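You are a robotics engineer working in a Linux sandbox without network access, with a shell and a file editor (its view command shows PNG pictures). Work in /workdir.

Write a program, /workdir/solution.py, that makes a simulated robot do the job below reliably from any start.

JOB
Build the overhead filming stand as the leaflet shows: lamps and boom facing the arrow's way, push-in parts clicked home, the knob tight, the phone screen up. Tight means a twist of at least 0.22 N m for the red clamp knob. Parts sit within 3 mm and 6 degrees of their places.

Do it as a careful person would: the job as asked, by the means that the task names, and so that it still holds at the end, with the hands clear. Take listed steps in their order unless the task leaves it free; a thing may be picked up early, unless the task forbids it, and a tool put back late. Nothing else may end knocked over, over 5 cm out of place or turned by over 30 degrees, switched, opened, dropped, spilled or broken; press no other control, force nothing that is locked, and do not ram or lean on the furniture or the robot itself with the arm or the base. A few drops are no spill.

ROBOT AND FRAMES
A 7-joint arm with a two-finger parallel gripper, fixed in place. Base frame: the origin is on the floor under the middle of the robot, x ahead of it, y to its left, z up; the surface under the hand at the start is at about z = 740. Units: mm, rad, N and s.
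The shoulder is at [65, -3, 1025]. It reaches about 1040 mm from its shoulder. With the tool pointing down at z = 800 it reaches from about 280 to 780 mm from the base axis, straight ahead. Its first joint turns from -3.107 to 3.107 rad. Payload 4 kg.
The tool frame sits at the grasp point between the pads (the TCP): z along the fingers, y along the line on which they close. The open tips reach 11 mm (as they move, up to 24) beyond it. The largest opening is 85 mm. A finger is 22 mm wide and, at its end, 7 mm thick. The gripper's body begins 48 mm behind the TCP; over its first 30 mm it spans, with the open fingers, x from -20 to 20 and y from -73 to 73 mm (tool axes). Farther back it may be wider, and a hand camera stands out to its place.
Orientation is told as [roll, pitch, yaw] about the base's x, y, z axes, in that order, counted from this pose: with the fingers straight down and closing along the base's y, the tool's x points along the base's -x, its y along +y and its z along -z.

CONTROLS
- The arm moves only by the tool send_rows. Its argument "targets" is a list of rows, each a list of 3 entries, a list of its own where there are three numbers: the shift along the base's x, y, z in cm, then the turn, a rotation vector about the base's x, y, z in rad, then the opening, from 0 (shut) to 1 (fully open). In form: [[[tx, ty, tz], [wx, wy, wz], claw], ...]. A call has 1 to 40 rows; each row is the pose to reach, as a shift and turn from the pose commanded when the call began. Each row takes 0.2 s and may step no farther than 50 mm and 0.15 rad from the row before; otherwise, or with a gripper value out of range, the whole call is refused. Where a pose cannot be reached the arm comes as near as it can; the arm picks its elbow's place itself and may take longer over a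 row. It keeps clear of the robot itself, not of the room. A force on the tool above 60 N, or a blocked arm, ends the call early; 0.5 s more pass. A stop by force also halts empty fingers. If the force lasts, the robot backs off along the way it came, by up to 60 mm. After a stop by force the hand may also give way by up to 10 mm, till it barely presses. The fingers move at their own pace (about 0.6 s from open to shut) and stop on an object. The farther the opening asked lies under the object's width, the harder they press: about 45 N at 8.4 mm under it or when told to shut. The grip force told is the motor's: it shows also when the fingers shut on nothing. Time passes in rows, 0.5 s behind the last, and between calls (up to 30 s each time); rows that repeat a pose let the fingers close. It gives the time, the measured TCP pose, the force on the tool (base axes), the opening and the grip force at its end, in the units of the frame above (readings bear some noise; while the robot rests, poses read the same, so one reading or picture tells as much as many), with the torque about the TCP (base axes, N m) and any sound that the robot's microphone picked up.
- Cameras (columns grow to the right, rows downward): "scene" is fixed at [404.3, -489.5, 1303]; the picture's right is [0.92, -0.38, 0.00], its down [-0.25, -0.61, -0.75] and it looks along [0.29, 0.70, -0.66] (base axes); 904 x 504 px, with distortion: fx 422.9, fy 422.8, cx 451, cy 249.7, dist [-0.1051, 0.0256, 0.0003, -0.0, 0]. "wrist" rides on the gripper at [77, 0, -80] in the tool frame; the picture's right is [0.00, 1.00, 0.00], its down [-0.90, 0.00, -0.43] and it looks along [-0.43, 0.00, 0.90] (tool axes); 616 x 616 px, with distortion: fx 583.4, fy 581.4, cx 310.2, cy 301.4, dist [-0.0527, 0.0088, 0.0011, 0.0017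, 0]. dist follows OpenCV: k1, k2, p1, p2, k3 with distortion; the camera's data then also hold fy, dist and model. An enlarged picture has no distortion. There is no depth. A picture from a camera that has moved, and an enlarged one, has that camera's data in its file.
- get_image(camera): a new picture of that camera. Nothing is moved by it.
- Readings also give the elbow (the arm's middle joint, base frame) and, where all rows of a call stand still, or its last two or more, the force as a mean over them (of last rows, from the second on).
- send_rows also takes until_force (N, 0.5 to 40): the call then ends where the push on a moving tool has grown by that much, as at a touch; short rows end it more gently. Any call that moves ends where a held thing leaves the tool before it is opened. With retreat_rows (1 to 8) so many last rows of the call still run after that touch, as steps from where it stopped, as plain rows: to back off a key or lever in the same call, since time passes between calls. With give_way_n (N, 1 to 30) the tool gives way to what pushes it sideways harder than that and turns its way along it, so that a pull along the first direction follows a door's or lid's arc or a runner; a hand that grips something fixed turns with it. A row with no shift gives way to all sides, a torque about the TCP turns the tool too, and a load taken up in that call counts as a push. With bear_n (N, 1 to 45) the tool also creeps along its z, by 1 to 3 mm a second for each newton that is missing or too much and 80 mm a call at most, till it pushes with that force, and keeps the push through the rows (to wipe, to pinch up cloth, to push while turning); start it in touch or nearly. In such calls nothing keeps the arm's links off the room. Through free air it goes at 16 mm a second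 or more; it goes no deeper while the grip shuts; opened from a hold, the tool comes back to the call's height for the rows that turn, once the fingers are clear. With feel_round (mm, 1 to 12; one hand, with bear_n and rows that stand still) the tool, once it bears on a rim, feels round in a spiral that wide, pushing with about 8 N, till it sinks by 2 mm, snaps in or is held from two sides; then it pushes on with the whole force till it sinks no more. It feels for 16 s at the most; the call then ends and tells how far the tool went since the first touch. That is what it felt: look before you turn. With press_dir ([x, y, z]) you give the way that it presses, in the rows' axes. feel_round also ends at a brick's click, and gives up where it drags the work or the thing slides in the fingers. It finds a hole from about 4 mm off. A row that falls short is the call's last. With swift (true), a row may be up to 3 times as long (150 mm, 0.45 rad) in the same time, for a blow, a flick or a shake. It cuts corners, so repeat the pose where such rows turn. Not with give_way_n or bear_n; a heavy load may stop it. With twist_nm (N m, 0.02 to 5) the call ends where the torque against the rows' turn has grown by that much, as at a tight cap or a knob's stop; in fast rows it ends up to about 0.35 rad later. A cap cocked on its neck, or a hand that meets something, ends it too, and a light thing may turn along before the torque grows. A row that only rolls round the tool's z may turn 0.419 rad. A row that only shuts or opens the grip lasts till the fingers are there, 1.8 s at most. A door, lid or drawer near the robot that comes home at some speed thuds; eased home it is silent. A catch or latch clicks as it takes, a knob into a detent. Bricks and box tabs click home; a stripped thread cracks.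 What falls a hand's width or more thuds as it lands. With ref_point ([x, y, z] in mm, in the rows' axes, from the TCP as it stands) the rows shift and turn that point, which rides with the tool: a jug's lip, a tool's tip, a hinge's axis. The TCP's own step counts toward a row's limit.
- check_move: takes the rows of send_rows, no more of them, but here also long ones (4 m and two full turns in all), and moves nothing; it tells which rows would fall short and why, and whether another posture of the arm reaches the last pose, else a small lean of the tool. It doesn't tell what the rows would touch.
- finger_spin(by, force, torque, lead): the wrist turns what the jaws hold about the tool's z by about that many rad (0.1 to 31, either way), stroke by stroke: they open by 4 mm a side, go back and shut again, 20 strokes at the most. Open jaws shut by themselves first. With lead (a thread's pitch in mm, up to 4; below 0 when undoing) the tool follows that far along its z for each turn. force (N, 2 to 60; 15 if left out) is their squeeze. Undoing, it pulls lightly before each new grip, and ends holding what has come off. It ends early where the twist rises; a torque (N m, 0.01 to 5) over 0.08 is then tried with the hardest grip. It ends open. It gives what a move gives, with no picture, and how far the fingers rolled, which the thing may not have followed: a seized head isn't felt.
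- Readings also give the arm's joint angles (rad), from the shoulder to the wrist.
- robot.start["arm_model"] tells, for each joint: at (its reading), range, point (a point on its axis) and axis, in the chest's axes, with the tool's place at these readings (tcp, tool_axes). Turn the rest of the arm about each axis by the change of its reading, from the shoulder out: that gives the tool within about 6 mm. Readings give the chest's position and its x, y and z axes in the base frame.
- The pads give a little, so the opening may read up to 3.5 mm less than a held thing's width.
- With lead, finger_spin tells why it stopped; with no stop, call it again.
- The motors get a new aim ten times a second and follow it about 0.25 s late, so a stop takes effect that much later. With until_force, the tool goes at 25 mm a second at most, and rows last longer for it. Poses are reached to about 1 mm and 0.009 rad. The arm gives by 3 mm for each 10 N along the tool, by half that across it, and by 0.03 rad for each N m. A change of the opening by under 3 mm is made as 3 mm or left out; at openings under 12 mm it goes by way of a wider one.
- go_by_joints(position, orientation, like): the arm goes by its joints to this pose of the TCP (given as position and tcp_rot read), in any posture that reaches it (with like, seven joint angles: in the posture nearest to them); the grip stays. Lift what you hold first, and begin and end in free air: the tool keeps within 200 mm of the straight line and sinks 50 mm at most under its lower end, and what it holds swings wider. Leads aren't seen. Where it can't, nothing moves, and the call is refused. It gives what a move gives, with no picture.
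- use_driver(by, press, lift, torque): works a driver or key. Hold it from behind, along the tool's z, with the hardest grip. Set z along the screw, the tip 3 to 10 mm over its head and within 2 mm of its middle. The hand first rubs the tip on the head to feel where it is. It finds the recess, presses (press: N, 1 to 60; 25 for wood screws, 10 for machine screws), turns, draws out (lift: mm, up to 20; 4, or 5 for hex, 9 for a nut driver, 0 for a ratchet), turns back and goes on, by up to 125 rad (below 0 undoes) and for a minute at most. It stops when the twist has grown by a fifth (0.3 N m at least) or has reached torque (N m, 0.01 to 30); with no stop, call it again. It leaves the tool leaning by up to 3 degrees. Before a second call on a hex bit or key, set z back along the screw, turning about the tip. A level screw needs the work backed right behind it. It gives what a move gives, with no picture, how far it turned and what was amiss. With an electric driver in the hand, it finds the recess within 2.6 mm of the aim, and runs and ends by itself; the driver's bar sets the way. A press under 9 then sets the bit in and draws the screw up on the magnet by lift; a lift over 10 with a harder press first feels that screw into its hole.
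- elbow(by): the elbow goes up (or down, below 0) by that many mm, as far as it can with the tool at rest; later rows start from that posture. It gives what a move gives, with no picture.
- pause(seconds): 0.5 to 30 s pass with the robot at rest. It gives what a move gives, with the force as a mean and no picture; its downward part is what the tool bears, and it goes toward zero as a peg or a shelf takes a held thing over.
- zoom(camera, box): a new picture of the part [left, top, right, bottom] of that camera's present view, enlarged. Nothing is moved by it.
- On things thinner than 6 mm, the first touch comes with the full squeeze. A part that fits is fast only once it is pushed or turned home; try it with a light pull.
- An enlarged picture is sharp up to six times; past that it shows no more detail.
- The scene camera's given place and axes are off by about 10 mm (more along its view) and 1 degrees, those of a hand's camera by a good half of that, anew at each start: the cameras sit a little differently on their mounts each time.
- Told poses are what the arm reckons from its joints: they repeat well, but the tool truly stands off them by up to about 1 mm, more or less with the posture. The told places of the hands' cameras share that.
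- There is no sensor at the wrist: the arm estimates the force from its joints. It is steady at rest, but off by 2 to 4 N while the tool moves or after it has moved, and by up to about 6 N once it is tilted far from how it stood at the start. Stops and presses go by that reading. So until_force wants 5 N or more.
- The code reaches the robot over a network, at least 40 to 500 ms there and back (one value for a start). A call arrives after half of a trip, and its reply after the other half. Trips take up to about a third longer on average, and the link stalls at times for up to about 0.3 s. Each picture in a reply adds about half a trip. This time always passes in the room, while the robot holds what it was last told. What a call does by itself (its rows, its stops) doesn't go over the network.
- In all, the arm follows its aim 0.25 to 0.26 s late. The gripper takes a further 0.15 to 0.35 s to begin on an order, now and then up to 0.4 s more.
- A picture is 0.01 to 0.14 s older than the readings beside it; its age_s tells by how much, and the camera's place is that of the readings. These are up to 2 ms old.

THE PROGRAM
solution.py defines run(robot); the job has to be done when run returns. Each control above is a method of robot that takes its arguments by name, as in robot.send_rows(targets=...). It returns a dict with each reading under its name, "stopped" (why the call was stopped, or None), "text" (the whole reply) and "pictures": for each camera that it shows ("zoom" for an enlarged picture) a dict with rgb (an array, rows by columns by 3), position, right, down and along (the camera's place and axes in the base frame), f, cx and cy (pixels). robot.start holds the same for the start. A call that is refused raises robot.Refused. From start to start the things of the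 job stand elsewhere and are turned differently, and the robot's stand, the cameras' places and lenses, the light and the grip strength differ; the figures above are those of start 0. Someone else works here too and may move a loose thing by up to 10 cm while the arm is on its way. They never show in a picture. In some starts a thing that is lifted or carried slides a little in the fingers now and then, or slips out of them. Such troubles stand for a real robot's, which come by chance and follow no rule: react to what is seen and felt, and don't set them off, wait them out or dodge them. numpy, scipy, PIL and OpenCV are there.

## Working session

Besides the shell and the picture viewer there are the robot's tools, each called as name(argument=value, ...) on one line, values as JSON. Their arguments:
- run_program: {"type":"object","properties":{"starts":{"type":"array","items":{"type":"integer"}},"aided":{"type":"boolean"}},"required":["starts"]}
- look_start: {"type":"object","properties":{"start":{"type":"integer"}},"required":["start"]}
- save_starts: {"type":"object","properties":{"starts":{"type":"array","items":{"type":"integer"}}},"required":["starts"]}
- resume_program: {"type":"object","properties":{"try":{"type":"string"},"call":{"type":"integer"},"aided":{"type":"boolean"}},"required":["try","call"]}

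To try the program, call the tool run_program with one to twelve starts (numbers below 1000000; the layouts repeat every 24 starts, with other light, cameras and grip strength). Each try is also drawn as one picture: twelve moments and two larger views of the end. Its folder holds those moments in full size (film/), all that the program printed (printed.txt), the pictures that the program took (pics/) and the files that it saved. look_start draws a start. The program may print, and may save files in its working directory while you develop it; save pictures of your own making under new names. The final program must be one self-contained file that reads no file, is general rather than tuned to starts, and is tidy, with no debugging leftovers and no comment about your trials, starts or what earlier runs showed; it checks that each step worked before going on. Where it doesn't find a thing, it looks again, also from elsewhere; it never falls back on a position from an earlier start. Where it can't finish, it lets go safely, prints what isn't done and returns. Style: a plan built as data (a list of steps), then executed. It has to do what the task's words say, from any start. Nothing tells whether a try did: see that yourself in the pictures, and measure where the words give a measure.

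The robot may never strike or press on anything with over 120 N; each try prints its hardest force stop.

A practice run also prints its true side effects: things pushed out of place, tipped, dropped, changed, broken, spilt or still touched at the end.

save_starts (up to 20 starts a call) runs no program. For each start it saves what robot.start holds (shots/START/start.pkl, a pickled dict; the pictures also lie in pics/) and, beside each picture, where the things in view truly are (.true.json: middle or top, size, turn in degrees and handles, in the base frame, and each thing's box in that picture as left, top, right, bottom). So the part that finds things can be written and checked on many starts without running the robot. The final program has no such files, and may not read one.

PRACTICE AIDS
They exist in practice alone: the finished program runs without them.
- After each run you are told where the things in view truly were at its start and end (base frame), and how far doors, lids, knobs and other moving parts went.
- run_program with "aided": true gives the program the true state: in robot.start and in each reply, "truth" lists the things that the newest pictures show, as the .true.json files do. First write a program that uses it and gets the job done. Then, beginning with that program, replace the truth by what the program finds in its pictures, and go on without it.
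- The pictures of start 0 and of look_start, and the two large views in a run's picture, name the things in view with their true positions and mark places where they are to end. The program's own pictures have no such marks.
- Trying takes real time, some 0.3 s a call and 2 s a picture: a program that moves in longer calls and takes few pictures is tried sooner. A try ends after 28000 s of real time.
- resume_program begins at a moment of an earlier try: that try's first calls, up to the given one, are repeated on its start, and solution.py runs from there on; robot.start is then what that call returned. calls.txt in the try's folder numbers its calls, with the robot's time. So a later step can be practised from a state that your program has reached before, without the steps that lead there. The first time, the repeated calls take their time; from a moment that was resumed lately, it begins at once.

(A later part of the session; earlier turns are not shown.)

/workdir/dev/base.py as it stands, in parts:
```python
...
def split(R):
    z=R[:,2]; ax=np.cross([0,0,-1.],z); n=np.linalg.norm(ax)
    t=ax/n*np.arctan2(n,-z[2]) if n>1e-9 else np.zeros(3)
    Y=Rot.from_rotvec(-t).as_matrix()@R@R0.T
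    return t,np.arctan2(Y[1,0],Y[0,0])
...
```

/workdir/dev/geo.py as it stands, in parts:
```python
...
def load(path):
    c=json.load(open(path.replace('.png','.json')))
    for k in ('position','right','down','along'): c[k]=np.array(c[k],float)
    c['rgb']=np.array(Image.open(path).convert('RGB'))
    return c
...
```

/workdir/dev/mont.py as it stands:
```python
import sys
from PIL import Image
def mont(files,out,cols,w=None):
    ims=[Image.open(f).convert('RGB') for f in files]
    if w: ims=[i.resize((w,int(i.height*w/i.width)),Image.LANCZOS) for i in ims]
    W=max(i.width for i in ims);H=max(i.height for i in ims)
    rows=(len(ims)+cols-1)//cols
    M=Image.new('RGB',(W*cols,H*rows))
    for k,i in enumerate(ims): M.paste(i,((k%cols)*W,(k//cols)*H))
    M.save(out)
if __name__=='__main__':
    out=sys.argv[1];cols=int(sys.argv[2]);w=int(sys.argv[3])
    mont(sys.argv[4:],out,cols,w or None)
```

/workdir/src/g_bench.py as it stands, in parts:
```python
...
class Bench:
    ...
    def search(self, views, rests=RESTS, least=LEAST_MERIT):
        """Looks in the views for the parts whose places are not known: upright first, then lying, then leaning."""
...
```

View /tmp/m.png

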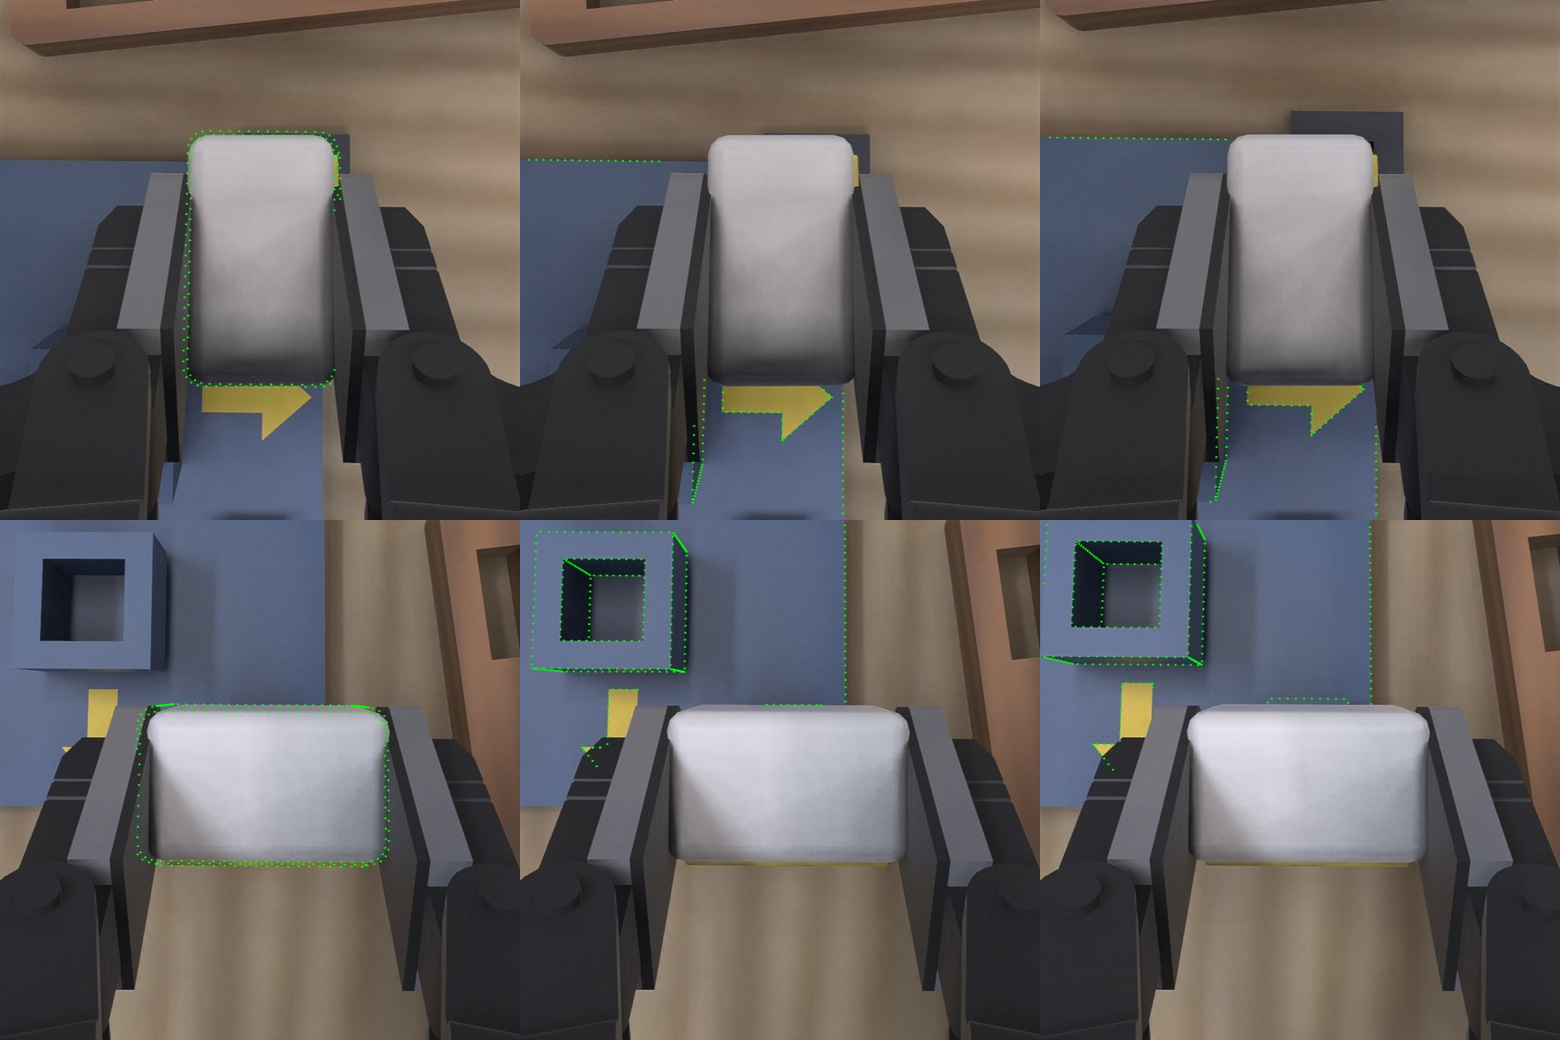

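```bash
cd /workdir/runs; grep -c "search for" 018_start*/printed.txt | tr '\n' ' '; echo; sed -n '/STEP 5/,/search for/p' 018_start7/printed.txt | grep -v "twist \|host" | cut -c1-170 | tail -32; echo; sed -n '290,304p' 018_start10/printed.txt | cut -c1-200; echo;  sed -n '/STEP 4/,/STEP 5/p' 018_start5/printed.txt | cut -c1-170 | head -16; for s in 0 1 2 3 4 5 6 7 8 9 10 11; do python3 -c "
import json;c=json.load(open('../shots/$s/pics/000_scene.json'));print($s,c['position'],round(c['f']),c['along'])"; done
```

```text
018_start0/printed.txt:2 018_start1/printed.txt:5 018_start10/printed.txt:8 018_start11/printed.txt:1 018_start2/printed.txt:4 018_start3/printed.txt:1 018_start4/printed.txt:2 018_start5/printed.txt:1 018_start6/printed.txt:1 018_start7/printed.txt:14 018_start8/printed.txt:1 018_start9/printed.txt:2 
STEP 5 knob after call 198 t 375.6 wall 969 cpu 55 {'send_rows': 669, 'get_image': 103, 'zoom': 49}
  [48] locate knob m 0.62 d [-1.59  0.58  1.04] [-0.6  5.6  0.4] at [395.28 267.36 741.38] rpy [ -0.   -2.5 -10.1]
  grasp cost 0.00 w 40.6 skew 0.00 open 60.6 grip [ 0.   -0.   26.48] rpy [ -0.  -0. 105.]
  [49] before grasp knob m 0.80 d [-0.73 -0.2   0.15] [ 0.6  0.6 -0.5] at [394.55 267.16 741.53] rpy [   1.8    0.5 -100.6]
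  [50] in hand knob m 0.72 d [-0.96  0.54 -1.12] [-0.   1.4  0.3] at [540.35  27.08 968.94] rpy [ -1.    0.  -89.9]
  [52] in hand knob m 0.75 d [-0.05  0.08 -0.22] [-0.2  0.3 -0. ] at [574.57  36.14 933.66] rpy [ -0.3  -0.2 -89.9]
  lowered 5.25
  [54] in hand knob m 0.74 d [ 0.03 -0.01 -0.06] [ 0.  -0.2  0. ] at [574.17  36.67 928.38] rpy [  0.2   0.3 -89.9]
  misfit 0.76 4.87 0.01
  stroke 0.0 0 [0.28 1.25 4.89] [1.8, 1.5, 2.6] 40.9
      > 226 t 429.9 {'twist_nm': 0.22} F [1.8, -2.2, -2.2] Mz 0.11 gap 40.9 p [575.5, 35.1, 956.5] stopped in row 4: the torque grew by the amount asked; the commanded po
  stroke 0.01 0 [ 0.88 -0.05  4.99] [-0.2, -1.5, 5.2] 40.9
  stroke -0.04 0 [ 0.48 -0.05  3.79] [0.3, -0.1, 3.4] 40.9
  stroke 0.0 0 [-0.22  0.85  3.29] [-0.1, -0.9, 3.9] 40.9
  stroke -0.26 0 [0.08 0.65 2.89] [-0.1, -1.0, 3.9] 40.9
  stroke -0.02 0 [0.08 0.85 1.99] [0.5, -0.2, 4.4] 40.9
  stroke 0.04 0 [-0.22  0.95  1.49] [-0.3, -2.2, 3.3] 40.9
  stroke 0.0 0 [-0.12  0.75  0.89] [-0.3, -1.2, 4.1] 40.9
  stroke -0.01 0 [0.08 0.65 0.29] [-0.1, -0.2, 3.6] 40.9
      > 280 t 567.6 {'twist_nm': 0.22} F [0.8, -0.6, 0.4] Mz 0.24 gap 40.9 p [575.3, 36.3, 951.9] stopped in row 7: the torque grew by the amount asked; the commanded pos
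  stroke 0.12 0 [0.88 1.05 0.39] [-2.2, -0.3, 4.1] 40.9
      > 295 t 591.0 {'twist_nm': 0.22} F [1.1, 0.7, -0.8] Mz 0.21 gap 40.9 p [575.4, 36.0, 950.8] stopped in row 18: the torque grew by the amount asked; the commanded po
  stroke 0.09 0 [ 0.88  0.85 -0.61] [0.8, -1.4, 3.0] 40.9
  stroke 0.0 0 [ 0.28  0.45 -0.71] [1.6, -2.1, 4.9] 40.9
      > 313 t 625.6 {'twist_nm': 0.22} F [0.8, 0.9, -1.8] Mz -0.05 gap 40.3 p [575.4, 36.6, 951.2] stopped in row 12: the torque grew by the amount asked; the commanded p
  stroke 0.45 0 [ 1.08  1.45 -0.31] [0.0, -0.2, 3.8] 40.9
  [56] inspect knob m 0.33 d [ 0.68 -0.02 -4.76] [-1.4  1.1  6.9] at [574.85  36.65 923.62] rpy [ -1.  -1. -83.]
  [57] stand boom m 0.75 d [-1.48  0.64 -0.03] [-2.8 -0.1 -0.2] at [574.33  36.73 904.24] rpy [  0.3   0.2 -90.3]
trouble: the knob is not in its place
  [58] search for ['knob'] in 9 views

  twist -0.24
  twist -0.17
  stroke -0.17 0 [-0.26  1.31  1.25] [-0.5, -1.0, 8.8] 40.7
      > 511 t 1353.1 {'twist_nm': 0.22} F [1.3, -1.4, 0.9] Mz 0.24 gap 40.7 p [575.6, -65.0, 952.0] stopped in row 4: the torque grew by the amount asked; the commanded pose is now the measured one
  twist 0.05
  twist 0.14
  twist 0.2
  twist 0.1
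  twist 0.01
  stroke 0.01 0 [-0.06  1.31  0.75] [0.0, -1.8, 9.4] 40.7
trouble: the rows must be a list of 1 to 40 entries
  [111] inspect knob m 0.58 d [ 0.25  0.01 -3.46] [-0.6  0.8  3.8] at [575.83 -64.93 925.32] rpy [ -0.2  -0.2 -86.1]
  [112] stand boom m 0.82 d [0.11 0.25 0.05] [ 0.9  0.3 -0.2] at [576.19 -64.93 903.82] rpy [  0.4   3.1 -90.2]
  result 0.61 2.03 0.01
  [113] before grasp knob m 0.75 d [ 0.69 -0.34 -0.1 ] [-0.3 -0.1 -0.2] at [576.52 -65.26 925.22] rpy [ -0.1  -0.5 -86.4]

STEP 4 boom after call 173 t 387.1 wall 911 cpu 54 {'send_rows': 656, 'get_image': 104, 'zoom': 47}
  [39] locate boom m 0.80 d [0.53 0.13 0.34] [-0.   0.   0.1] at [743.1   11.71 749.48] rpy [  0.    0.  -78.3]
  grasp cost 0.22 w 32 skew 0.00 open 52.0 grip [29.53  0.   26.94] rpy [0.  5.2 0. ]
  [40] before grasp boom m 0.81 d [-0.4   0.7   0.04] [ 0.1  0.  -0. ] at [742.7   12.41 749.53] rpy [ -0.    0.1 -78.3]
  [41] in hand boom m 0.00 d [0. 0. 0.] [0. 0. 0.] at [659.4   33.45 967.69] rpy [ -0.1  -0.  -89.9]
trouble: the boom is not seen in the hand
  [42] in hand boom m 0.00 d [0. 0. 0.] [0. 0. 0.] at [438.54 425.28 781.37] rpy [ -0.    0.1 -89.9]
      > 191 t 428.4 {'until_force': 6} F [1.3, -2.0, 0.6] Mz -0.03 gap 31.8 p [440.6, 396.9, 767.7] stopped in row 5: force; 
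  [43] locate boom m 0.79 d [-0.35 -0.76  0.19] [-0.2  0.1 -0.1] at [440.52 425.75 741.04] rpy [  0.   -0.  -90.5]
  grasp cost 0.00 w 32 skew 0.00 open 52.0 grip [-0.    0.   27.01] rpy [ 0. -0.  0.]
  [44] before grasp boom m 0.87 d [-0.45  0.96 -0.02] [ 0.2 -0.1  0.1] at [440.07 426.7  741.02] rpy [  0.2   0.2 -90.5]
  [45] in hand boom m 0.82 d [-0.48 -0.52 -0.81] [-0.5 -0.  -0. ] at [659.07  32.62 967.67] rpy [ -0.3  -0.6 -90. ]
  [46] host column m 0.78 d [-0.38 -0.26  0.01] [-0. -0.  0.] at [623.92  33.25 761.23] rpy [ -0.1  -0.  -89.9]
  [47] in hand boom m 0.84 d [ 0.01 -0.33 -0.33] [0.4 0.1 0.1] at [624.07  32.74 931.56] rpy [ -0.3   0.3 -90. ]
  [48] host column m 0.00 d [0. 0. 0.] [0. 0. 0.] at [623.92  33.25 761.23] rpy [ -0.1  -0.  -89.9]
  lowered -0.08
0 [404.3, -489.5, 1303.0] 423 [0.2879, 0.6975, -0.6562]
1 [402.0, 488.3, 1303.5] 434 [0.1352, -0.772, -0.6211]
2 [218.0, -490.3, 1461.5] 383 [-0.1326, 0.6429, -0.7544]
3 [58.1, -488.8, 1306.3] 392 [0.5401, 0.7404, -0.4001]
4 [221.9, -488.0, 1300.6] 351 [0.1069, 0.6916, -0.7143]
5 [397.2, 641.5, 1460.7] 384 [-0.1816, -0.5645, -0.8052]
6 [400.4, -641.0, 1460.8] 313 [0.0317, 0.5999, -0.7995]
7 [59.1, 490.9, 1304.5] 409 [0.6041, -0.604, -0.52]
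8 [49.5, -490.5, 1460.7] 353 [-0.0326, 0.6282, -0.7774]
9 [230.5, 646.1, 1462.3] 331 [0.7002, -0.2537, -0.6673]
10 [407.9, 493.6, 1301.7] 306 [0.5261, -0.4202, -0.7394]
11 [62.5, -494.1, 1306.7] 399 [0.8238, 0.3858, -0.4154]
```

```bash
cd /workdir/runs; awk '$1>=225 && $1<=244' 018_start1/log.txt | sed 's/ F .* q / q /' | cut -c1-200; echo; for s in 0 1 2 3 4 5 6 7 8 9 10 11; do python3 - <<EOF
import re,numpy as np
q=np.array([eval(re.search(r' q (\[.*?\])',l).group(1)) for l in open('018_start$s/log.txt')])
print($s,'min',q.min(0).round(1),'max',q.max(0).round(1))
EOF
done; python3 -c "
import pickle;d=pickle.load(open('../shots/0/start.pkl','rb'));print(d['arm_model']['range'])"
```

```text
226 t 544.3 rows 3 p [384.9, -277.7, 838.0] rot [-0.007, 0.313, -3.14] q [-1.695, 1.056, -1.419, 2.07, 1.257, 0.909, -0.302] stop None
227 t 546.2 rows 5 p [385.4, -278.1, 833.1] rot [-0.005, 0.312, -3.14] q [-1.689, 1.059, -1.403, 2.073, 1.271, 0.899, -0.309] stop stopped in row 5: the force on the tool changed by as much as was ask
228 t 548.1 rows 3 p [385.4, -278.1, 833.2] rot [-0.005, 0.312, -3.14] q [-1.689, 1.059, -1.403, 2.073, 1.271, 0.897, -0.309] stop None
229 t 550.0 rows 5 p [365.2, -278.7, 895.2] rot [-0.005, 0.312, -3.14] q [-1.801, 0.983, -1.569, 2.039, 1.087, 1.007, -0.185] stop None
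230 t 553.5 rows 13 p [445.1, -164.1, 1032.8] rot [0.0, -0.154, -2.017] q [-1.084, 0.824, -1.62, 1.536, 0.916, 1.754, 0.639] stop None
232 t 557.4 rows 12 p [309.1, -181.7, 1033.0] rot [0.002, -0.159, -0.869] q [-1.611, 0.927, -2.152, 1.974, 0.906, 1.724, 1.663] stop None
234 t 561.7 rows 10 p [469.2, -209.3, 1087.7] rot [0.0, -0.057, -1.864] q [-1.119, 0.77, -1.545, 1.271, 0.841, 1.794, 1.066] stop None
236 t 565.2 rows 10 p [333.7, -124.9, 1088.1] rot [0.0, -0.056, -0.768] q [-1.459, 0.801, -2.108, 1.763, 0.744, 1.791, 1.752] stop None
238 t 568.3 rows 8 p [331.9, -83.5, 1088.3] rot [0.0, -0.056, -1.579] q [-1.552, 0.522, -1.941, 1.77, 0.534, 1.6, 1.124] stop None
240 t 573.8 rows 20 p [285.9, -204.6, 1087.5] rot [-0.002, 0.045, 2.14] q [-2.433, 0.103, -1.782, 1.747, 0.117, 1.374, -0.37] stop None
241 t 578.7 rows 20 p [201.4, -298.4, 1088.0] rot [-0.007, -0.056, -0.297] q [-3.06, -0.311, -1.475, 1.684, -0.361, 1.471, -1.819] stop None
243 t 610.3 rows 20 p [201.6, -298.3, 1088.0] rot [-0.007, -0.056, -0.297] q [-3.058, -0.311, -1.475, 1.684, -0.361, 1.471, -1.819] stop None
244 t 612.4 rows 4 p [201.6, -298.3, 1088.0] rot [-0.007, -0.056, -0.297] q [-3.058, -0.311, -1.475, 1.684, -0.361, 1.471, -1.819] stop None

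0 min [-0.4  0.1 -0.3  0.2 -0.9  0.6 -1.9] max [1.  1.  1.2 2.1 0.3 1.9 2.9]
1 min [-3.1 -0.3 -2.6  0.3 -0.5  0.6 -2.5] max [0.8 1.3 0.6 2.1 1.4 2.  2.9]
2 min [-1.8 -0.2 -1.9  0.5 -0.5  0.5 -2.8] max [1.1 1.2 0.7 2.2 1.2 1.9 2.9]
3 min [-1.6 -0.2 -1.9  0.4 -0.6  0.4 -2.7] max [0.8 1.2 0.8 2.3 2.  2.  2.7]
4 min [-1.6 -0.2 -1.9  0.5 -0.5  0.6 -2.6] max [0.6 1.1 0.4 2.2 1.2 1.9 2.6]
5 min [-1.  -0.2 -2.   0.4 -0.5  0.4 -2.7] max [0.8 1.3 0.6 2.2 1.1 1.9 2.8]
6 min [-3.1  0.  -1.9  0.5 -0.6  0.3 -2.6] max [-0.3  1.2  0.9  2.3  1.8  1.9  2.9]
7 min [-1.2  0.1 -2.   0.5 -0.5  0.5 -2.7] max [0.7 1.2 0.4 2.2 1.3 2.  2.6]
8 min [-1.5  0.  -1.9  0.5 -0.4  0.5 -2.7] max [0.5 1.4 0.4 2.2 1.6 2.  2.8]
9 min [-1.1 -0.  -2.5  0.5 -0.5  0.1 -2.8] max [0.6 1.1 0.3 2.2 1.1 1.9 2.5]
10 min [-1.4 -0.3 -2.   0.5 -1.9 -0.1 -2.6] max [1.  1.2 1.5 2.3 1.2 1.9 2.9]
11 min [-1.4 -0.3 -1.8  0.5 -0.7  0.3 -2.6] max [0.8 1.2 1.1 2.3 1.2 1.9 2.8]
[[-3.05433, 3.05433], [-2.19911, 2.19911], [-3.05433, 3.05433], [0.03491, 2.53073], [-3.05433, 3.05433], [-2.04204, 2.04204], [-3.05433, 3.05433]]
```

```bash
cd /workdir/runs; python3 ../dev/mont.py /tmp/m.png 3 520 018_start5/n041_*.jpg 018_start5/n045_*.jpg 018_start5/n048_*.jpg; python3 ../dev/mont.py /tmp/m2.png 1 1200 018_start7/n056_*.jpg 018_start10/n111_*.jpg;  python3 ../dev/mont.py /tmp/m3.png 1 1200 /tmp/m.png /tmp/m2.png; python3 - <<'EOF'
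from PIL import Image
a=Image.open('/tmp/m.png').resize((1200,400)); b=Image.open('/tmp/m2.png').crop((0,0,1200,600))
M=Image.new('RGB',(1200,1000)); M.paste(a,(0,0)); M.paste(b,(0,400)); M.save('/tmp/m3.png')
EOF
grep -h "inspect knob" 018_start*/printed.txt | cut -c1-60
```

```text
  [111] inspect knob m 0.58 d [ 0.25  0.01 -3.46] [-0.6  0.8
  [114] inspect knob m 0.53 d [-0.89  0.68 -2.69] [ 0.5  0.3
  [56] inspect knob m 0.59 d [-0.09 -0.51 -5.27] [-0.6  0.8 
  [69] inspect knob m 0.64 d [-0.61 -0.44 -5.63] [-0.3  0.3 
  [59] inspect knob m 0.55 d [ 0.07 -0.12 -6.61] [-0.5  0.9 
  [59] inspect knob m 0.51 d [-0.08 -0.05 -6.67] [-0.5  1.1 
  [60] inspect knob m 0.54 d [-0.72 -0.43 -4.61] [-0.4  0.9 
  [56] inspect knob m 0.58 d [ 0.41 -1.16 -5.77] [ 0.3  0.3 
  [56] inspect knob m 0.33 d [ 0.68 -0.02 -4.76] [-1.4  1.1 
  [59] inspect knob m 0.57 d [ 0.84  0.93 -7.26] [-0.7  0.8 
```

View /tmp/m3.png

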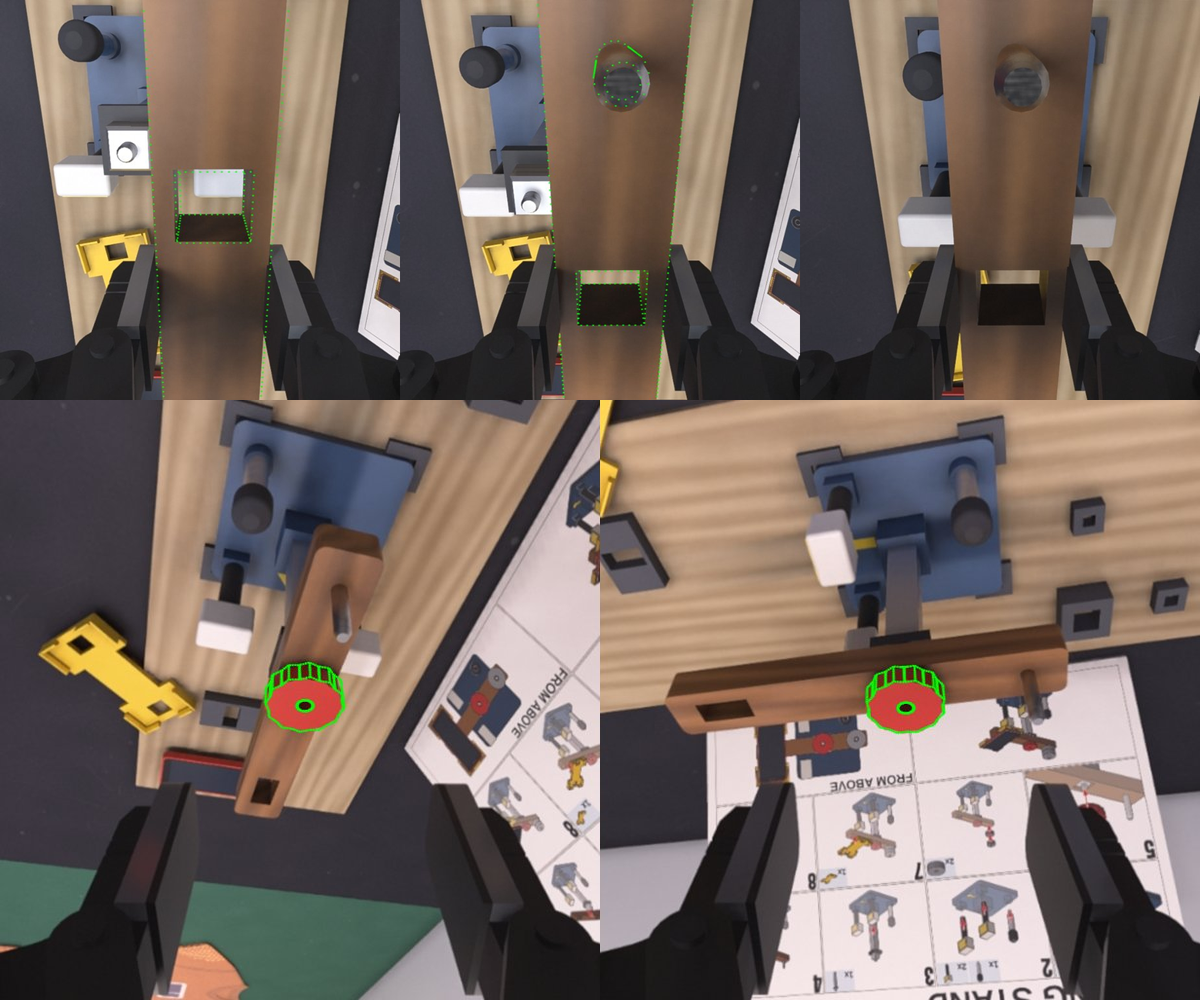

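```bash
cd /workdir/runs; for s in 2 3 4 5 6 7 8 10 11; do echo "== $s"; sed -n '/STEP 5/,/inspect knob m .*/p' 018_start$s/printed.txt | awk '/twist_nm/{printf "[S] "} /^  twist/{printf "%s ", $2} /stroke/{gsub(/[\[\]]/," "); printf "<%s z%s>| ", $2, $6}' ; echo; done; python3 - <<'EOF'
import re,numpy as np
np.set_printoptions(precision=2,suppress=True,linewidth=200)
for s,a,b in ((7,296,325),(10,485,520)):
  for l in open(f'/workdir/runs/018_start{s}/log.txt'):
    n=int(l.split()[0])
    if a<=n<=b:
        g=lambda k:eval(re.search(' '+k+r' (\[.*?\])',l).group(1))
        print(n,l.split()[4],'yaw %.3f'%g('rot')[2],'z',g('p')[2],'F',g('F'),'M',g('M'),'q',np.round(g('q'),2)[[0,1,2,6]],'gap',re.search(r'gap (\S+)',l).group(1),'S' if 'stopped' in l else '')
EOF
```

```text
== 2
<0.0 z5.08>| <-0.1 z3.88>| <0.0 z3.68>| <-0.02 z3.18>| [S] -0.04 0.02 0.1 -0.03 0.06 <0.06 z2.78>| <-0.02 z2.58>| <-0.02 z1.58>| [S] 0.07 0.05 -0.02 -0.03 -0.03 <-0.03 z0.88>| <-0.02 z0.18>| [S] -0.01 -0.02 -0.07 -0.11 -0.06 <-0.06 z0.38>| <-0.07 z-0.42>| [S] 0.22 0.22 0.15 0.12 0.01 <0.01 z-0.42>| [S] 0.14 0.16 0.24 0.33 0.42 0.43 <0.43 z-0.42>| 
== 3
<0.0 z5.44>| [S] 0.04 -0.07 0.01 0.03 -0.03 <-0.03 z4.34>| <-0.04 z3.84>| <0.0 z3.34>| [S] -0.01 -0.02 -0.06 -0.06 0.0 <0.0 z2.94>| [S] -0.09 0.07 0.03 0.0 0.0 <0.0 z2.74>| <0.01 z2.14>| [S] 0.04 0.01 -0.07 -0.17 -0.07 <-0.07 z1.44>| [S] -0.01 -0.07 -0.12 -0.08 -0.07 <-0.07 z0.24>| [S] 0.05 0.08 0.05 0.07 0.04 <0.04 z0.94>| <-0.18 z0.04>| <-0.02 z-0.86>| <-0.07 z-0.66>| [S] 0.15 0.23 0.28 0.31 0.32 0.33 0.39 0.42 <0.42 z-0.16>| 
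== 4
<0.0 z5.1>| <0.0 z3.6>| 0.18 0.18 0.23 0.11 -0.04 <-0.04 z3.>| [S] 0.05 0.06 0.15 0.08 0.09 <0.09 z2.5>| <0.14 z2.6>| <0.04 z2.1>| <0.0 z1.3>| <0.15 z1.1>| <0.12 z-0.1>| <0.01 z-0.6>| <-0.07 z-0.5>| [S] 0.03 0.5 0.5 <0.5 z0.1>| 
== 5
<0.0 z5.08>| <0.05 z3.68>| <-0.1 z3.38>| <-0.03 z3.08>| <-0.03 z1.78>| <0.04 z1.28>| <0.0 z0.88>| <-0.01 z0.28>| <0.0 z-0.22>| <-0.02 z-0.92>| [S] 0.2 0.2 0.19 0.31 0.32 0.36 0.56 <0.56 z-0.22>| 
== 6
<0.0 z5.14>| <-0.03 z4.54>| <0.0 z3.84>| <-0.04 z4.04>| [S] 0.07 -0.02 0.0 -0.01 -0.02 <-0.02 z3.64>| <0.0 z2.14>| <-0.05 z1.64>| <-0.02 z1.54>| <0.07 z0.74>| <0.0 z0.04>| [S] 0.22 0.18 0.29 0.32 0.39 0.39 <0.39 z-0.66>| 
== 7
<0.0 z4.89>| [S] 0.03 0.04 0.02 0.04 0.01 <0.01 z4.99>| <-0.04 z3.79>| <0.0 z3.29>| <-0.26 z2.89>| <-0.02 z1.99>| <0.04 z1.49>| <0.0 z0.89>| <-0.01 z0.29>| [S] 0.16 0.17 0.32 0.26 0.23 0.23 0.09 0.12 <0.12 z0.39>| [S] 0.2 0.17 0.15 0.1 0.09 <0.09 z-0.61>| <0.0 z-0.71>| [S] 0.24 0.3 0.29 0.19 0.28 0.33 0.42 0.45 <0.45 z-0.31>| 
== 8
<0.0 z5.47>| <0.01 z3.47>| [S] -0.02 -0.06 0.02 0.01 0.04 <0.04 z2.77>| <0.0 z3.57>| <0.11 z2.77>| <0.0 z2.27>| [S] -0.01 0.01 0.02 0.03 -0.08 <-0.08 z1.97>| <0.01 z1.27>| <-0.09 z0.07>| <0.05 z-0.13>| <0.0 z-0.73>| [S] 0.16 0.15 0.22 0.18 0.32 0.41 0.46 <0.46 z-0.13>| 
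== 10
<0.0 z5.65>| [S] 0.26 0.17 0.03 0.13 0.19 0.08 0.04 <0.04 z4.65>| <0.08 z4.55>| <0.0 z3.55>| <0.02 z3.45>| [S] 0.08 0.17 0.01 0.01 0.02 <0.02 z2.65>| [S] 0.14 0.17 0.14 0.24 0.2 0.24 0.1 0.07 <0.07 z2.35>| [S] 0.07 -0.05 0.02 -0.01 -0.04 <-0.04 z1.45>| [S] 0.08 -0.05 -0.23 -0.24 -0.17 <-0.17 z1.25>| [S] 0.05 0.14 0.2 0.1 0.01 <0.01 z0.75>| 
== 11
<0.0 z5.47>| <0.04 z3.97>| [S] 0.01 0.01 0.01 -0.04 -0.02 <-0.02 z4.37>| <-0.02 z3.67>| [S] -0.07 -0.07 -0.05 -0.02 -0.08 <-0.08 z3.27>| <-0.06 z2.07>| [S] 0.06 0.14 0.16 0.13 0.12 <0.12 z1.67>| <0.0 z1.27>| <0.01 z0.47>| [S] 0.06 0.0 0.06 0.03 0.05 <0.05 z0.37>| <0.13 z-0.33>| [S] 0.05 0.15 0.12 0.23 0.2 0.39 0.4 <0.4 z-0.23>| 
296 2 yaw -2.269 z 950.8 F [0.4, 0.3, 2.8] M [0.08, 0.07, 0.22] q [-0.54  0.96 -1.36  0.14] gap 40.9 
297 3 yaw -2.305 z 950.8 F [0.0, -1.1, 2.5] M [0.27, 0.1, 0.28] q [-0.54  0.96 -1.35  0.11] gap 40.9 
298 3 yaw -2.346 z 950.8 F [-1.7, -2.1, 1.9] M [0.37, -0.07, 0.26] q [-0.54  0.95 -1.34  0.07] gap 40.9 
299 3 yaw -2.384 z 950.8 F [-0.9, -1.7, 2.7] M [0.32, 0.03, 0.23] q [-0.54  0.95 -1.33  0.04] gap 40.9 
300 3 yaw -2.426 z 950.8 F [-1.3, -0.4, 2.6] M [0.08, -0.17, 0.19] q [-0.53  0.94 -1.32  0.  ] gap 40.9 
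301 3 yaw -2.468 z 950.8 F [0.8, -1.4, 3.0] M [0.16, 0.23, 0.18] q [-0.53  0.93 -1.31 -0.04] gap 40.9 
302 3 yaw -2.468 z 948.5 F [0.7, -2.0, 0.1] M [0.34, 0.09, 0.2] q [-0.53  0.94 -1.31 -0.04] gap 52.8 
303 2 yaw -2.468 z 951.7 F [-0.1, -0.7, -1.3] M [0.14, -0.1, 0.08] q [-0.54  0.93 -1.31 -0.04] gap 52.8 
304 6 yaw -0.894 z 951.2 F [1.4, -1.1, -0.4] M [0.44, -0.07, 0.13] q [-0.53  1.12 -1.6   1.4 ] gap 52.8 
305 3 yaw -0.894 z 951.4 F [4.0, 0.4, 0.3] M [0.38, 0.02, 0.13] q [-0.53  1.12 -1.6   1.4 ] gap 40.9 
306 2 yaw -0.894 z 951.4 F [3.5, 0.1, 5.2] M [0.37, 0.09, 0.14] q [-0.53  1.12 -1.6   1.4 ] gap 40.9 
307 35 yaw 2.243 z 950.7 F [1.6, -2.1, 4.9] M [0.25, 0.16, 0.1] q [-0.46  0.77 -1.02 -1.48] gap 40.9 
308 3 yaw 2.243 z 950.7 F [0.5, -0.8, -0.5] M [0.22, 0.05, 0.07] q [-0.47  0.77 -1.02 -1.48] gap 52.8 
309 2 yaw 2.243 z 951.6 F [0.2, -0.9, -0.4] M [0.28, -0.03, 0.0] q [-0.46  0.76 -1.02 -1.48] gap 52.8 
310 11 yaw -0.890 z 951.2 F [0.3, 0.0, -2.0] M [0.22, -0.03, 0.13] q [-0.52  1.13 -1.62  1.39] gap 52.8 
311 3 yaw -0.897 z 951.1 F [1.5, 1.2, -1.4] M [0.19, -0.12, 0.09] q [-0.52  1.13 -1.62  1.38] gap 40.3 
312 2 yaw -0.897 z 951.1 F [1.3, 1.1, 3.7] M [0.2, -0.03, 0.1] q [-0.52  1.13 -1.62  1.38] gap 40.3 
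313 35 yaw -1.789 z 951.2 F [0.8, 0.9, -1.8] M [0.1, -0.24, -0.05] q [-0.54  1.04 -1.49  0.56] gap 40.3 S
314 2 yaw -1.789 z 951.2 F [0.1, 0.1, 3.5] M [0.07, -0.12, -0.03] q [-0.54  1.04 -1.49  0.56] gap 40.3 
315 3 yaw -1.815 z 951.2 F [1.5, 0.2, 4.7] M [-0.07, 0.05, 0.34] q [-0.54  1.04 -1.48  0.53] gap 40.3 
316 3 yaw -1.851 z 951.2 F [-0.7, -1.1, 6.1] M [0.07, -0.17, 0.4] q [-0.54  1.03 -1.48  0.5 ] gap 40.3 
317 3 yaw -1.894 z 951.2 F [-0.6, 0.0, 4.3] M [0.09, -0.14, 0.39] q [-0.54  1.04 -1.48  0.45] gap 40.3 
318 3 yaw -1.930 z 951.2 F [0.1, 0.8, 4.1] M [-0.07, -0.11, 0.29] q [-0.55  1.03 -1.48  0.42] gap 40.3 
319 3 yaw -1.967 z 951.2 F [0.2, -0.7, 4.0] M [0.15, -0.07, 0.38] q [-0.55  1.03 -1.47  0.38] gap 40.3 
320 3 yaw -2.004 z 951.2 F [-0.2, -0.6, 5.1] M [0.13, -0.17, 0.43] q [-0.55  1.02 -1.46  0.35] gap 40.9 
321 3 yaw -2.047 z 951.1 F [0.6, 0.3, 4.4] M [-0.01, 0.09, 0.52] q [-0.55  1.02 -1.45  0.31] gap 40.9 
322 3 yaw -2.079 z 951.1 F [0.0, -0.2, 3.8] M [-0.16, -0.13, 0.55] q [-0.55  1.01 -1.44  0.28] gap 40.9 
323 3 yaw -2.079 z 951.1 F [0.2, 1.0, -1.3] M [-0.04, -0.02, -0.07] q [-0.55  1.01 -1.44  0.28] gap 52.8 
324 5 yaw -2.103 z 1013.4 F [0.3, 0.1, -1.3] M [0.14, -0.01, -0.07] q [-0.52  0.94 -1.47  0.32] gap 52.8 
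325 10 yaw -1.333 z 1090.2 F [0.3, -0.3, -1.4] M [0.06, -0.08, -0.15] q [ 0.05  0.71 -1.04  0.97] gap 52.8 
485 3 yaw -0.918 z 953.2 F [1.9, -0.5, 0.8] M [0.0, 0.38, 0.05] q [-0.74  1.07 -1.54  1.6 ] gap 40.7 
486 2 yaw -0.918 z 953.2 F [1.2, -0.8, 6.0] M [0.0, 0.45, 0.06] q [-0.74  1.06 -1.54  1.6 ] gap 40.7 
487 35 yaw 3.126 z 952.8 F [1.6, -1.0, 0.5] M [0.02, 0.3, 0.22] q [-0.66  0.81 -1.08 -0.44] gap 40.7 S
488 2 yaw 3.126 z 952.7 F [0.7, -1.2, 5.8] M [-0.01, 0.38, 0.22] q [-0.66  0.81 -1.08 -0.44] gap 40.7 
489 3 yaw 3.082 z 952.7 F [0.2, -1.5, 6.2] M [0.05, 0.45, 0.22] q [-0.65  0.81 -1.07 -0.48] gap 40.7 
490 3 yaw 3.047 z 952.7 F [0.2, -0.5, 7.1] M [-0.19, 0.25, 0.1] q [-0.65  0.8  -1.06 -0.51] gap 40.7 
491 3 yaw 3.004 z 952.7 F [-1.1, -1.9, 5.2] M [0.01, -0.05, 0.18] q [-0.64  0.8  -1.05 -0.54] gap 40.7 
492 3 yaw 2.967 z 952.7 F [0.5, -1.9, 5.5] M [0.08, 0.32, 0.14] q [-0.64  0.79 -1.04 -0.58] gap 40.7 
493 3 yaw 2.923 z 952.6 F [-0.9, -1.1, 7.1] M [0.09, 0.23, 0.12] q [-0.64  0.8  -1.04 -0.62] gap 40.7 
494 3 yaw 2.923 z 952.7 F [0.2, -1.6, 2.0] M [0.1, 0.19, 0.08] q [-0.64  0.8  -1.04 -0.62] gap 52.9 
495 2 yaw 2.923 z 952.8 F [-0.8, -1.3, 1.3] M [0.09, 0.06, 0.12] q [-0.64  0.79 -1.04 -0.62] gap 52.9 
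496 7 yaw -1.264 z 953.2 F [1.3, 0.3, -0.1] M [-0.02, 0.21, 0.15] q [-0.74  1.04 -1.5   1.26] gap 52.9 
497 3 yaw -1.265 z 952.7 F [2.8, 1.0, 0.8] M [-0.08, 0.23, 0.09] q [-0.74  1.04 -1.5   1.26] gap 40.7 
498 2 yaw -1.265 z 952.6 F [1.4, 0.3, 6.1] M [-0.06, 0.28, 0.11] q [-0.74  1.04 -1.5   1.26] gap 40.7 
499 35 yaw -2.260 z 952.5 F [1.0, -1.2, 0.9] M [0.28, 0.08, 0.26] q [-0.72  0.92 -1.31  0.35] gap 40.7 S
500 2 yaw -2.260 z 952.5 F [-0.3, -1.8, 7.9] M [0.27, 0.16, 0.25] q [-0.72  0.92 -1.3   0.35] gap 40.7 
501 3 yaw -2.299 z 952.5 F [0.2, 0.0, 8.2] M [0.19, 0.12, 0.24] q [-0.72  0.92 -1.29  0.32] gap 40.7 
502 3 yaw -2.338 z 952.4 F [0.2, -2.8, 9.0] M [0.46, 0.13, 0.1] q [-0.71  0.91 -1.28  0.28] gap 40.7 
503 3 yaw -2.379 z 952.4 F [0.0, -1.4, 8.4] M [0.26, 0.19, -0.07] q [-0.71  0.91 -1.27  0.24] gap 40.7 
504 3 yaw -2.417 z 952.4 F [0.1, -0.8, 8.8] M [0.35, 0.32, -0.09] q [-0.71  0.9  -1.26  0.21] gap 40.7 
505 3 yaw -2.457 z 952.4 F [-0.5, -1.0, 8.8] M [0.3, 0.11, -0.02] q [-0.71  0.9  -1.25  0.18] gap 40.7 
506 3 yaw -2.457 z 952.5 F [0.0, -2.1, 1.5] M [0.38, 0.04, -0.07] q [-0.71  0.9  -1.25  0.18] gap 52.9 
507 2 yaw -2.457 z 951.4 F [0.1, -1.7, 2.2] M [0.32, 0.07, -0.11] q [-0.71  0.9  -1.25  0.18] gap 52.9 
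508 6 yaw -0.885 z 952.1 F [0.4, -0.9, 0.2] M [-0.05, 0.05, 0.08] q [-0.75  1.09 -1.57  1.61] gap 52.9 
509 3 yaw -0.887 z 952.0 F [1.3, 0.0, 1.1] M [-0.14, 0.21, 0.06] q [-0.74  1.09 -1.57  1.61] gap 40.7 
510 2 yaw -0.887 z 952.0 F [0.7, -0.3, 6.3] M [-0.13, 0.27, 0.07] q [-0.74  1.09 -1.57  1.61] gap 40.7 
511 35 yaw -1.056 z 952.0 F [1.3, -1.4, 0.9] M [0.02, 0.37, 0.24] q [-0.74  1.06 -1.53  1.46] gap 40.7 S
512 2 yaw -1.056 z 952.0 F [0.3, -1.6, 8.1] M [0.02, 0.46, 0.26] q [-0.74  1.06 -1.52  1.46] gap 40.7 
513 3 yaw -1.091 z 952.0 F [-0.8, -1.5, 7.0] M [0.13, 0.27, 0.21] q [-0.74  1.05 -1.52  1.43] gap 40.7 
514 3 yaw -1.135 z 952.0 F [-0.1, -1.6, 8.0] M [0.11, 0.42, 0.3] q [-0.74  1.05 -1.51  1.39] gap 40.7 
515 3 yaw -1.171 z 952.0 F [-0.5, -2.6, 8.4] M [0.11, 0.42, 0.36] q [-0.74  1.04 -1.5   1.35] gap 40.7 
516 3 yaw -1.217 z 951.9 F [0.2, -1.7, 8.8] M [-0.16, 0.44, 0.25] q [-0.74  1.04 -1.49  1.31] gap 40.7 
517 3 yaw -1.255 z 951.9 F [0.0, -1.8, 9.4] M [0.0, 0.38, 0.16] q [-0.74  1.04 -1.5   1.27] gap 40.7 
518 3 yaw -1.255 z 952.0 F [0.9, -1.1, 2.1] M [-0.01, 0.27, 0.12] q [-0.74  1.04 -1.5   1.27] gap 52.9 
519 2 yaw -1.255 z 950.9 F [1.7, -1.0, 0.8] M [-0.04, 0.34, 0.12] q [-0.74  1.04 -1.5   1.27] gap 52.9 
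520 4 yaw -1.255 z 951.0 F [1.6, -1.0, 0.8] M [-0.04, 0.33, 0.12] q [-0.74  1.04 -1.5   1.27] gap 52.9 
```

```bash
cd /workdir; ls; ls src dev; wc -l src/*
```

```text
dev
old
pics
runs
shots
solution.py
src
start0
dev:
a.png
b.png
base.py
bench0.pkl
bench1.pkl
bench10.pkl
bench11.pkl
bench2.pkl
bench3.pkl
bench4.pkl
bench5.pkl
bench6.pkl
bench7.pkl
bench8.pkl
bench9.pkl
build.py
c.png
calib.pkl
ed.py
geo.py
kin.py
lib.py
m1.png
mont.py
t1.py
t10.py
t11.py
t12.py
t13.py
t14.py
t15.py
t2.py
t20.py
t21.py
t22.py
t23.py
t3.py
t4.py
t5.py
t6.py
t7.py
t8.py
t9.py
truth.py
x_knob.py
x_note.py
x_survey.py

src:
a_head.py
b_solids.py
c_models.py
d_view.py
e_search.py
e_search2.py
f_arm.py
g_bench.py
h_plan.py
i_scout.py
j_job.py
   93 src/a_head.py
  157 src/b_solids.py
  150 src/c_models.py
  225 src/d_view.py
   44 src/e_search.py
  110 src/e_search2.py
  172 src/f_arm.py
  188 src/g_bench.py
  277 src/h_plan.py
  117 src/i_scout.py
  417 src/j_job.py
 1950 total
```

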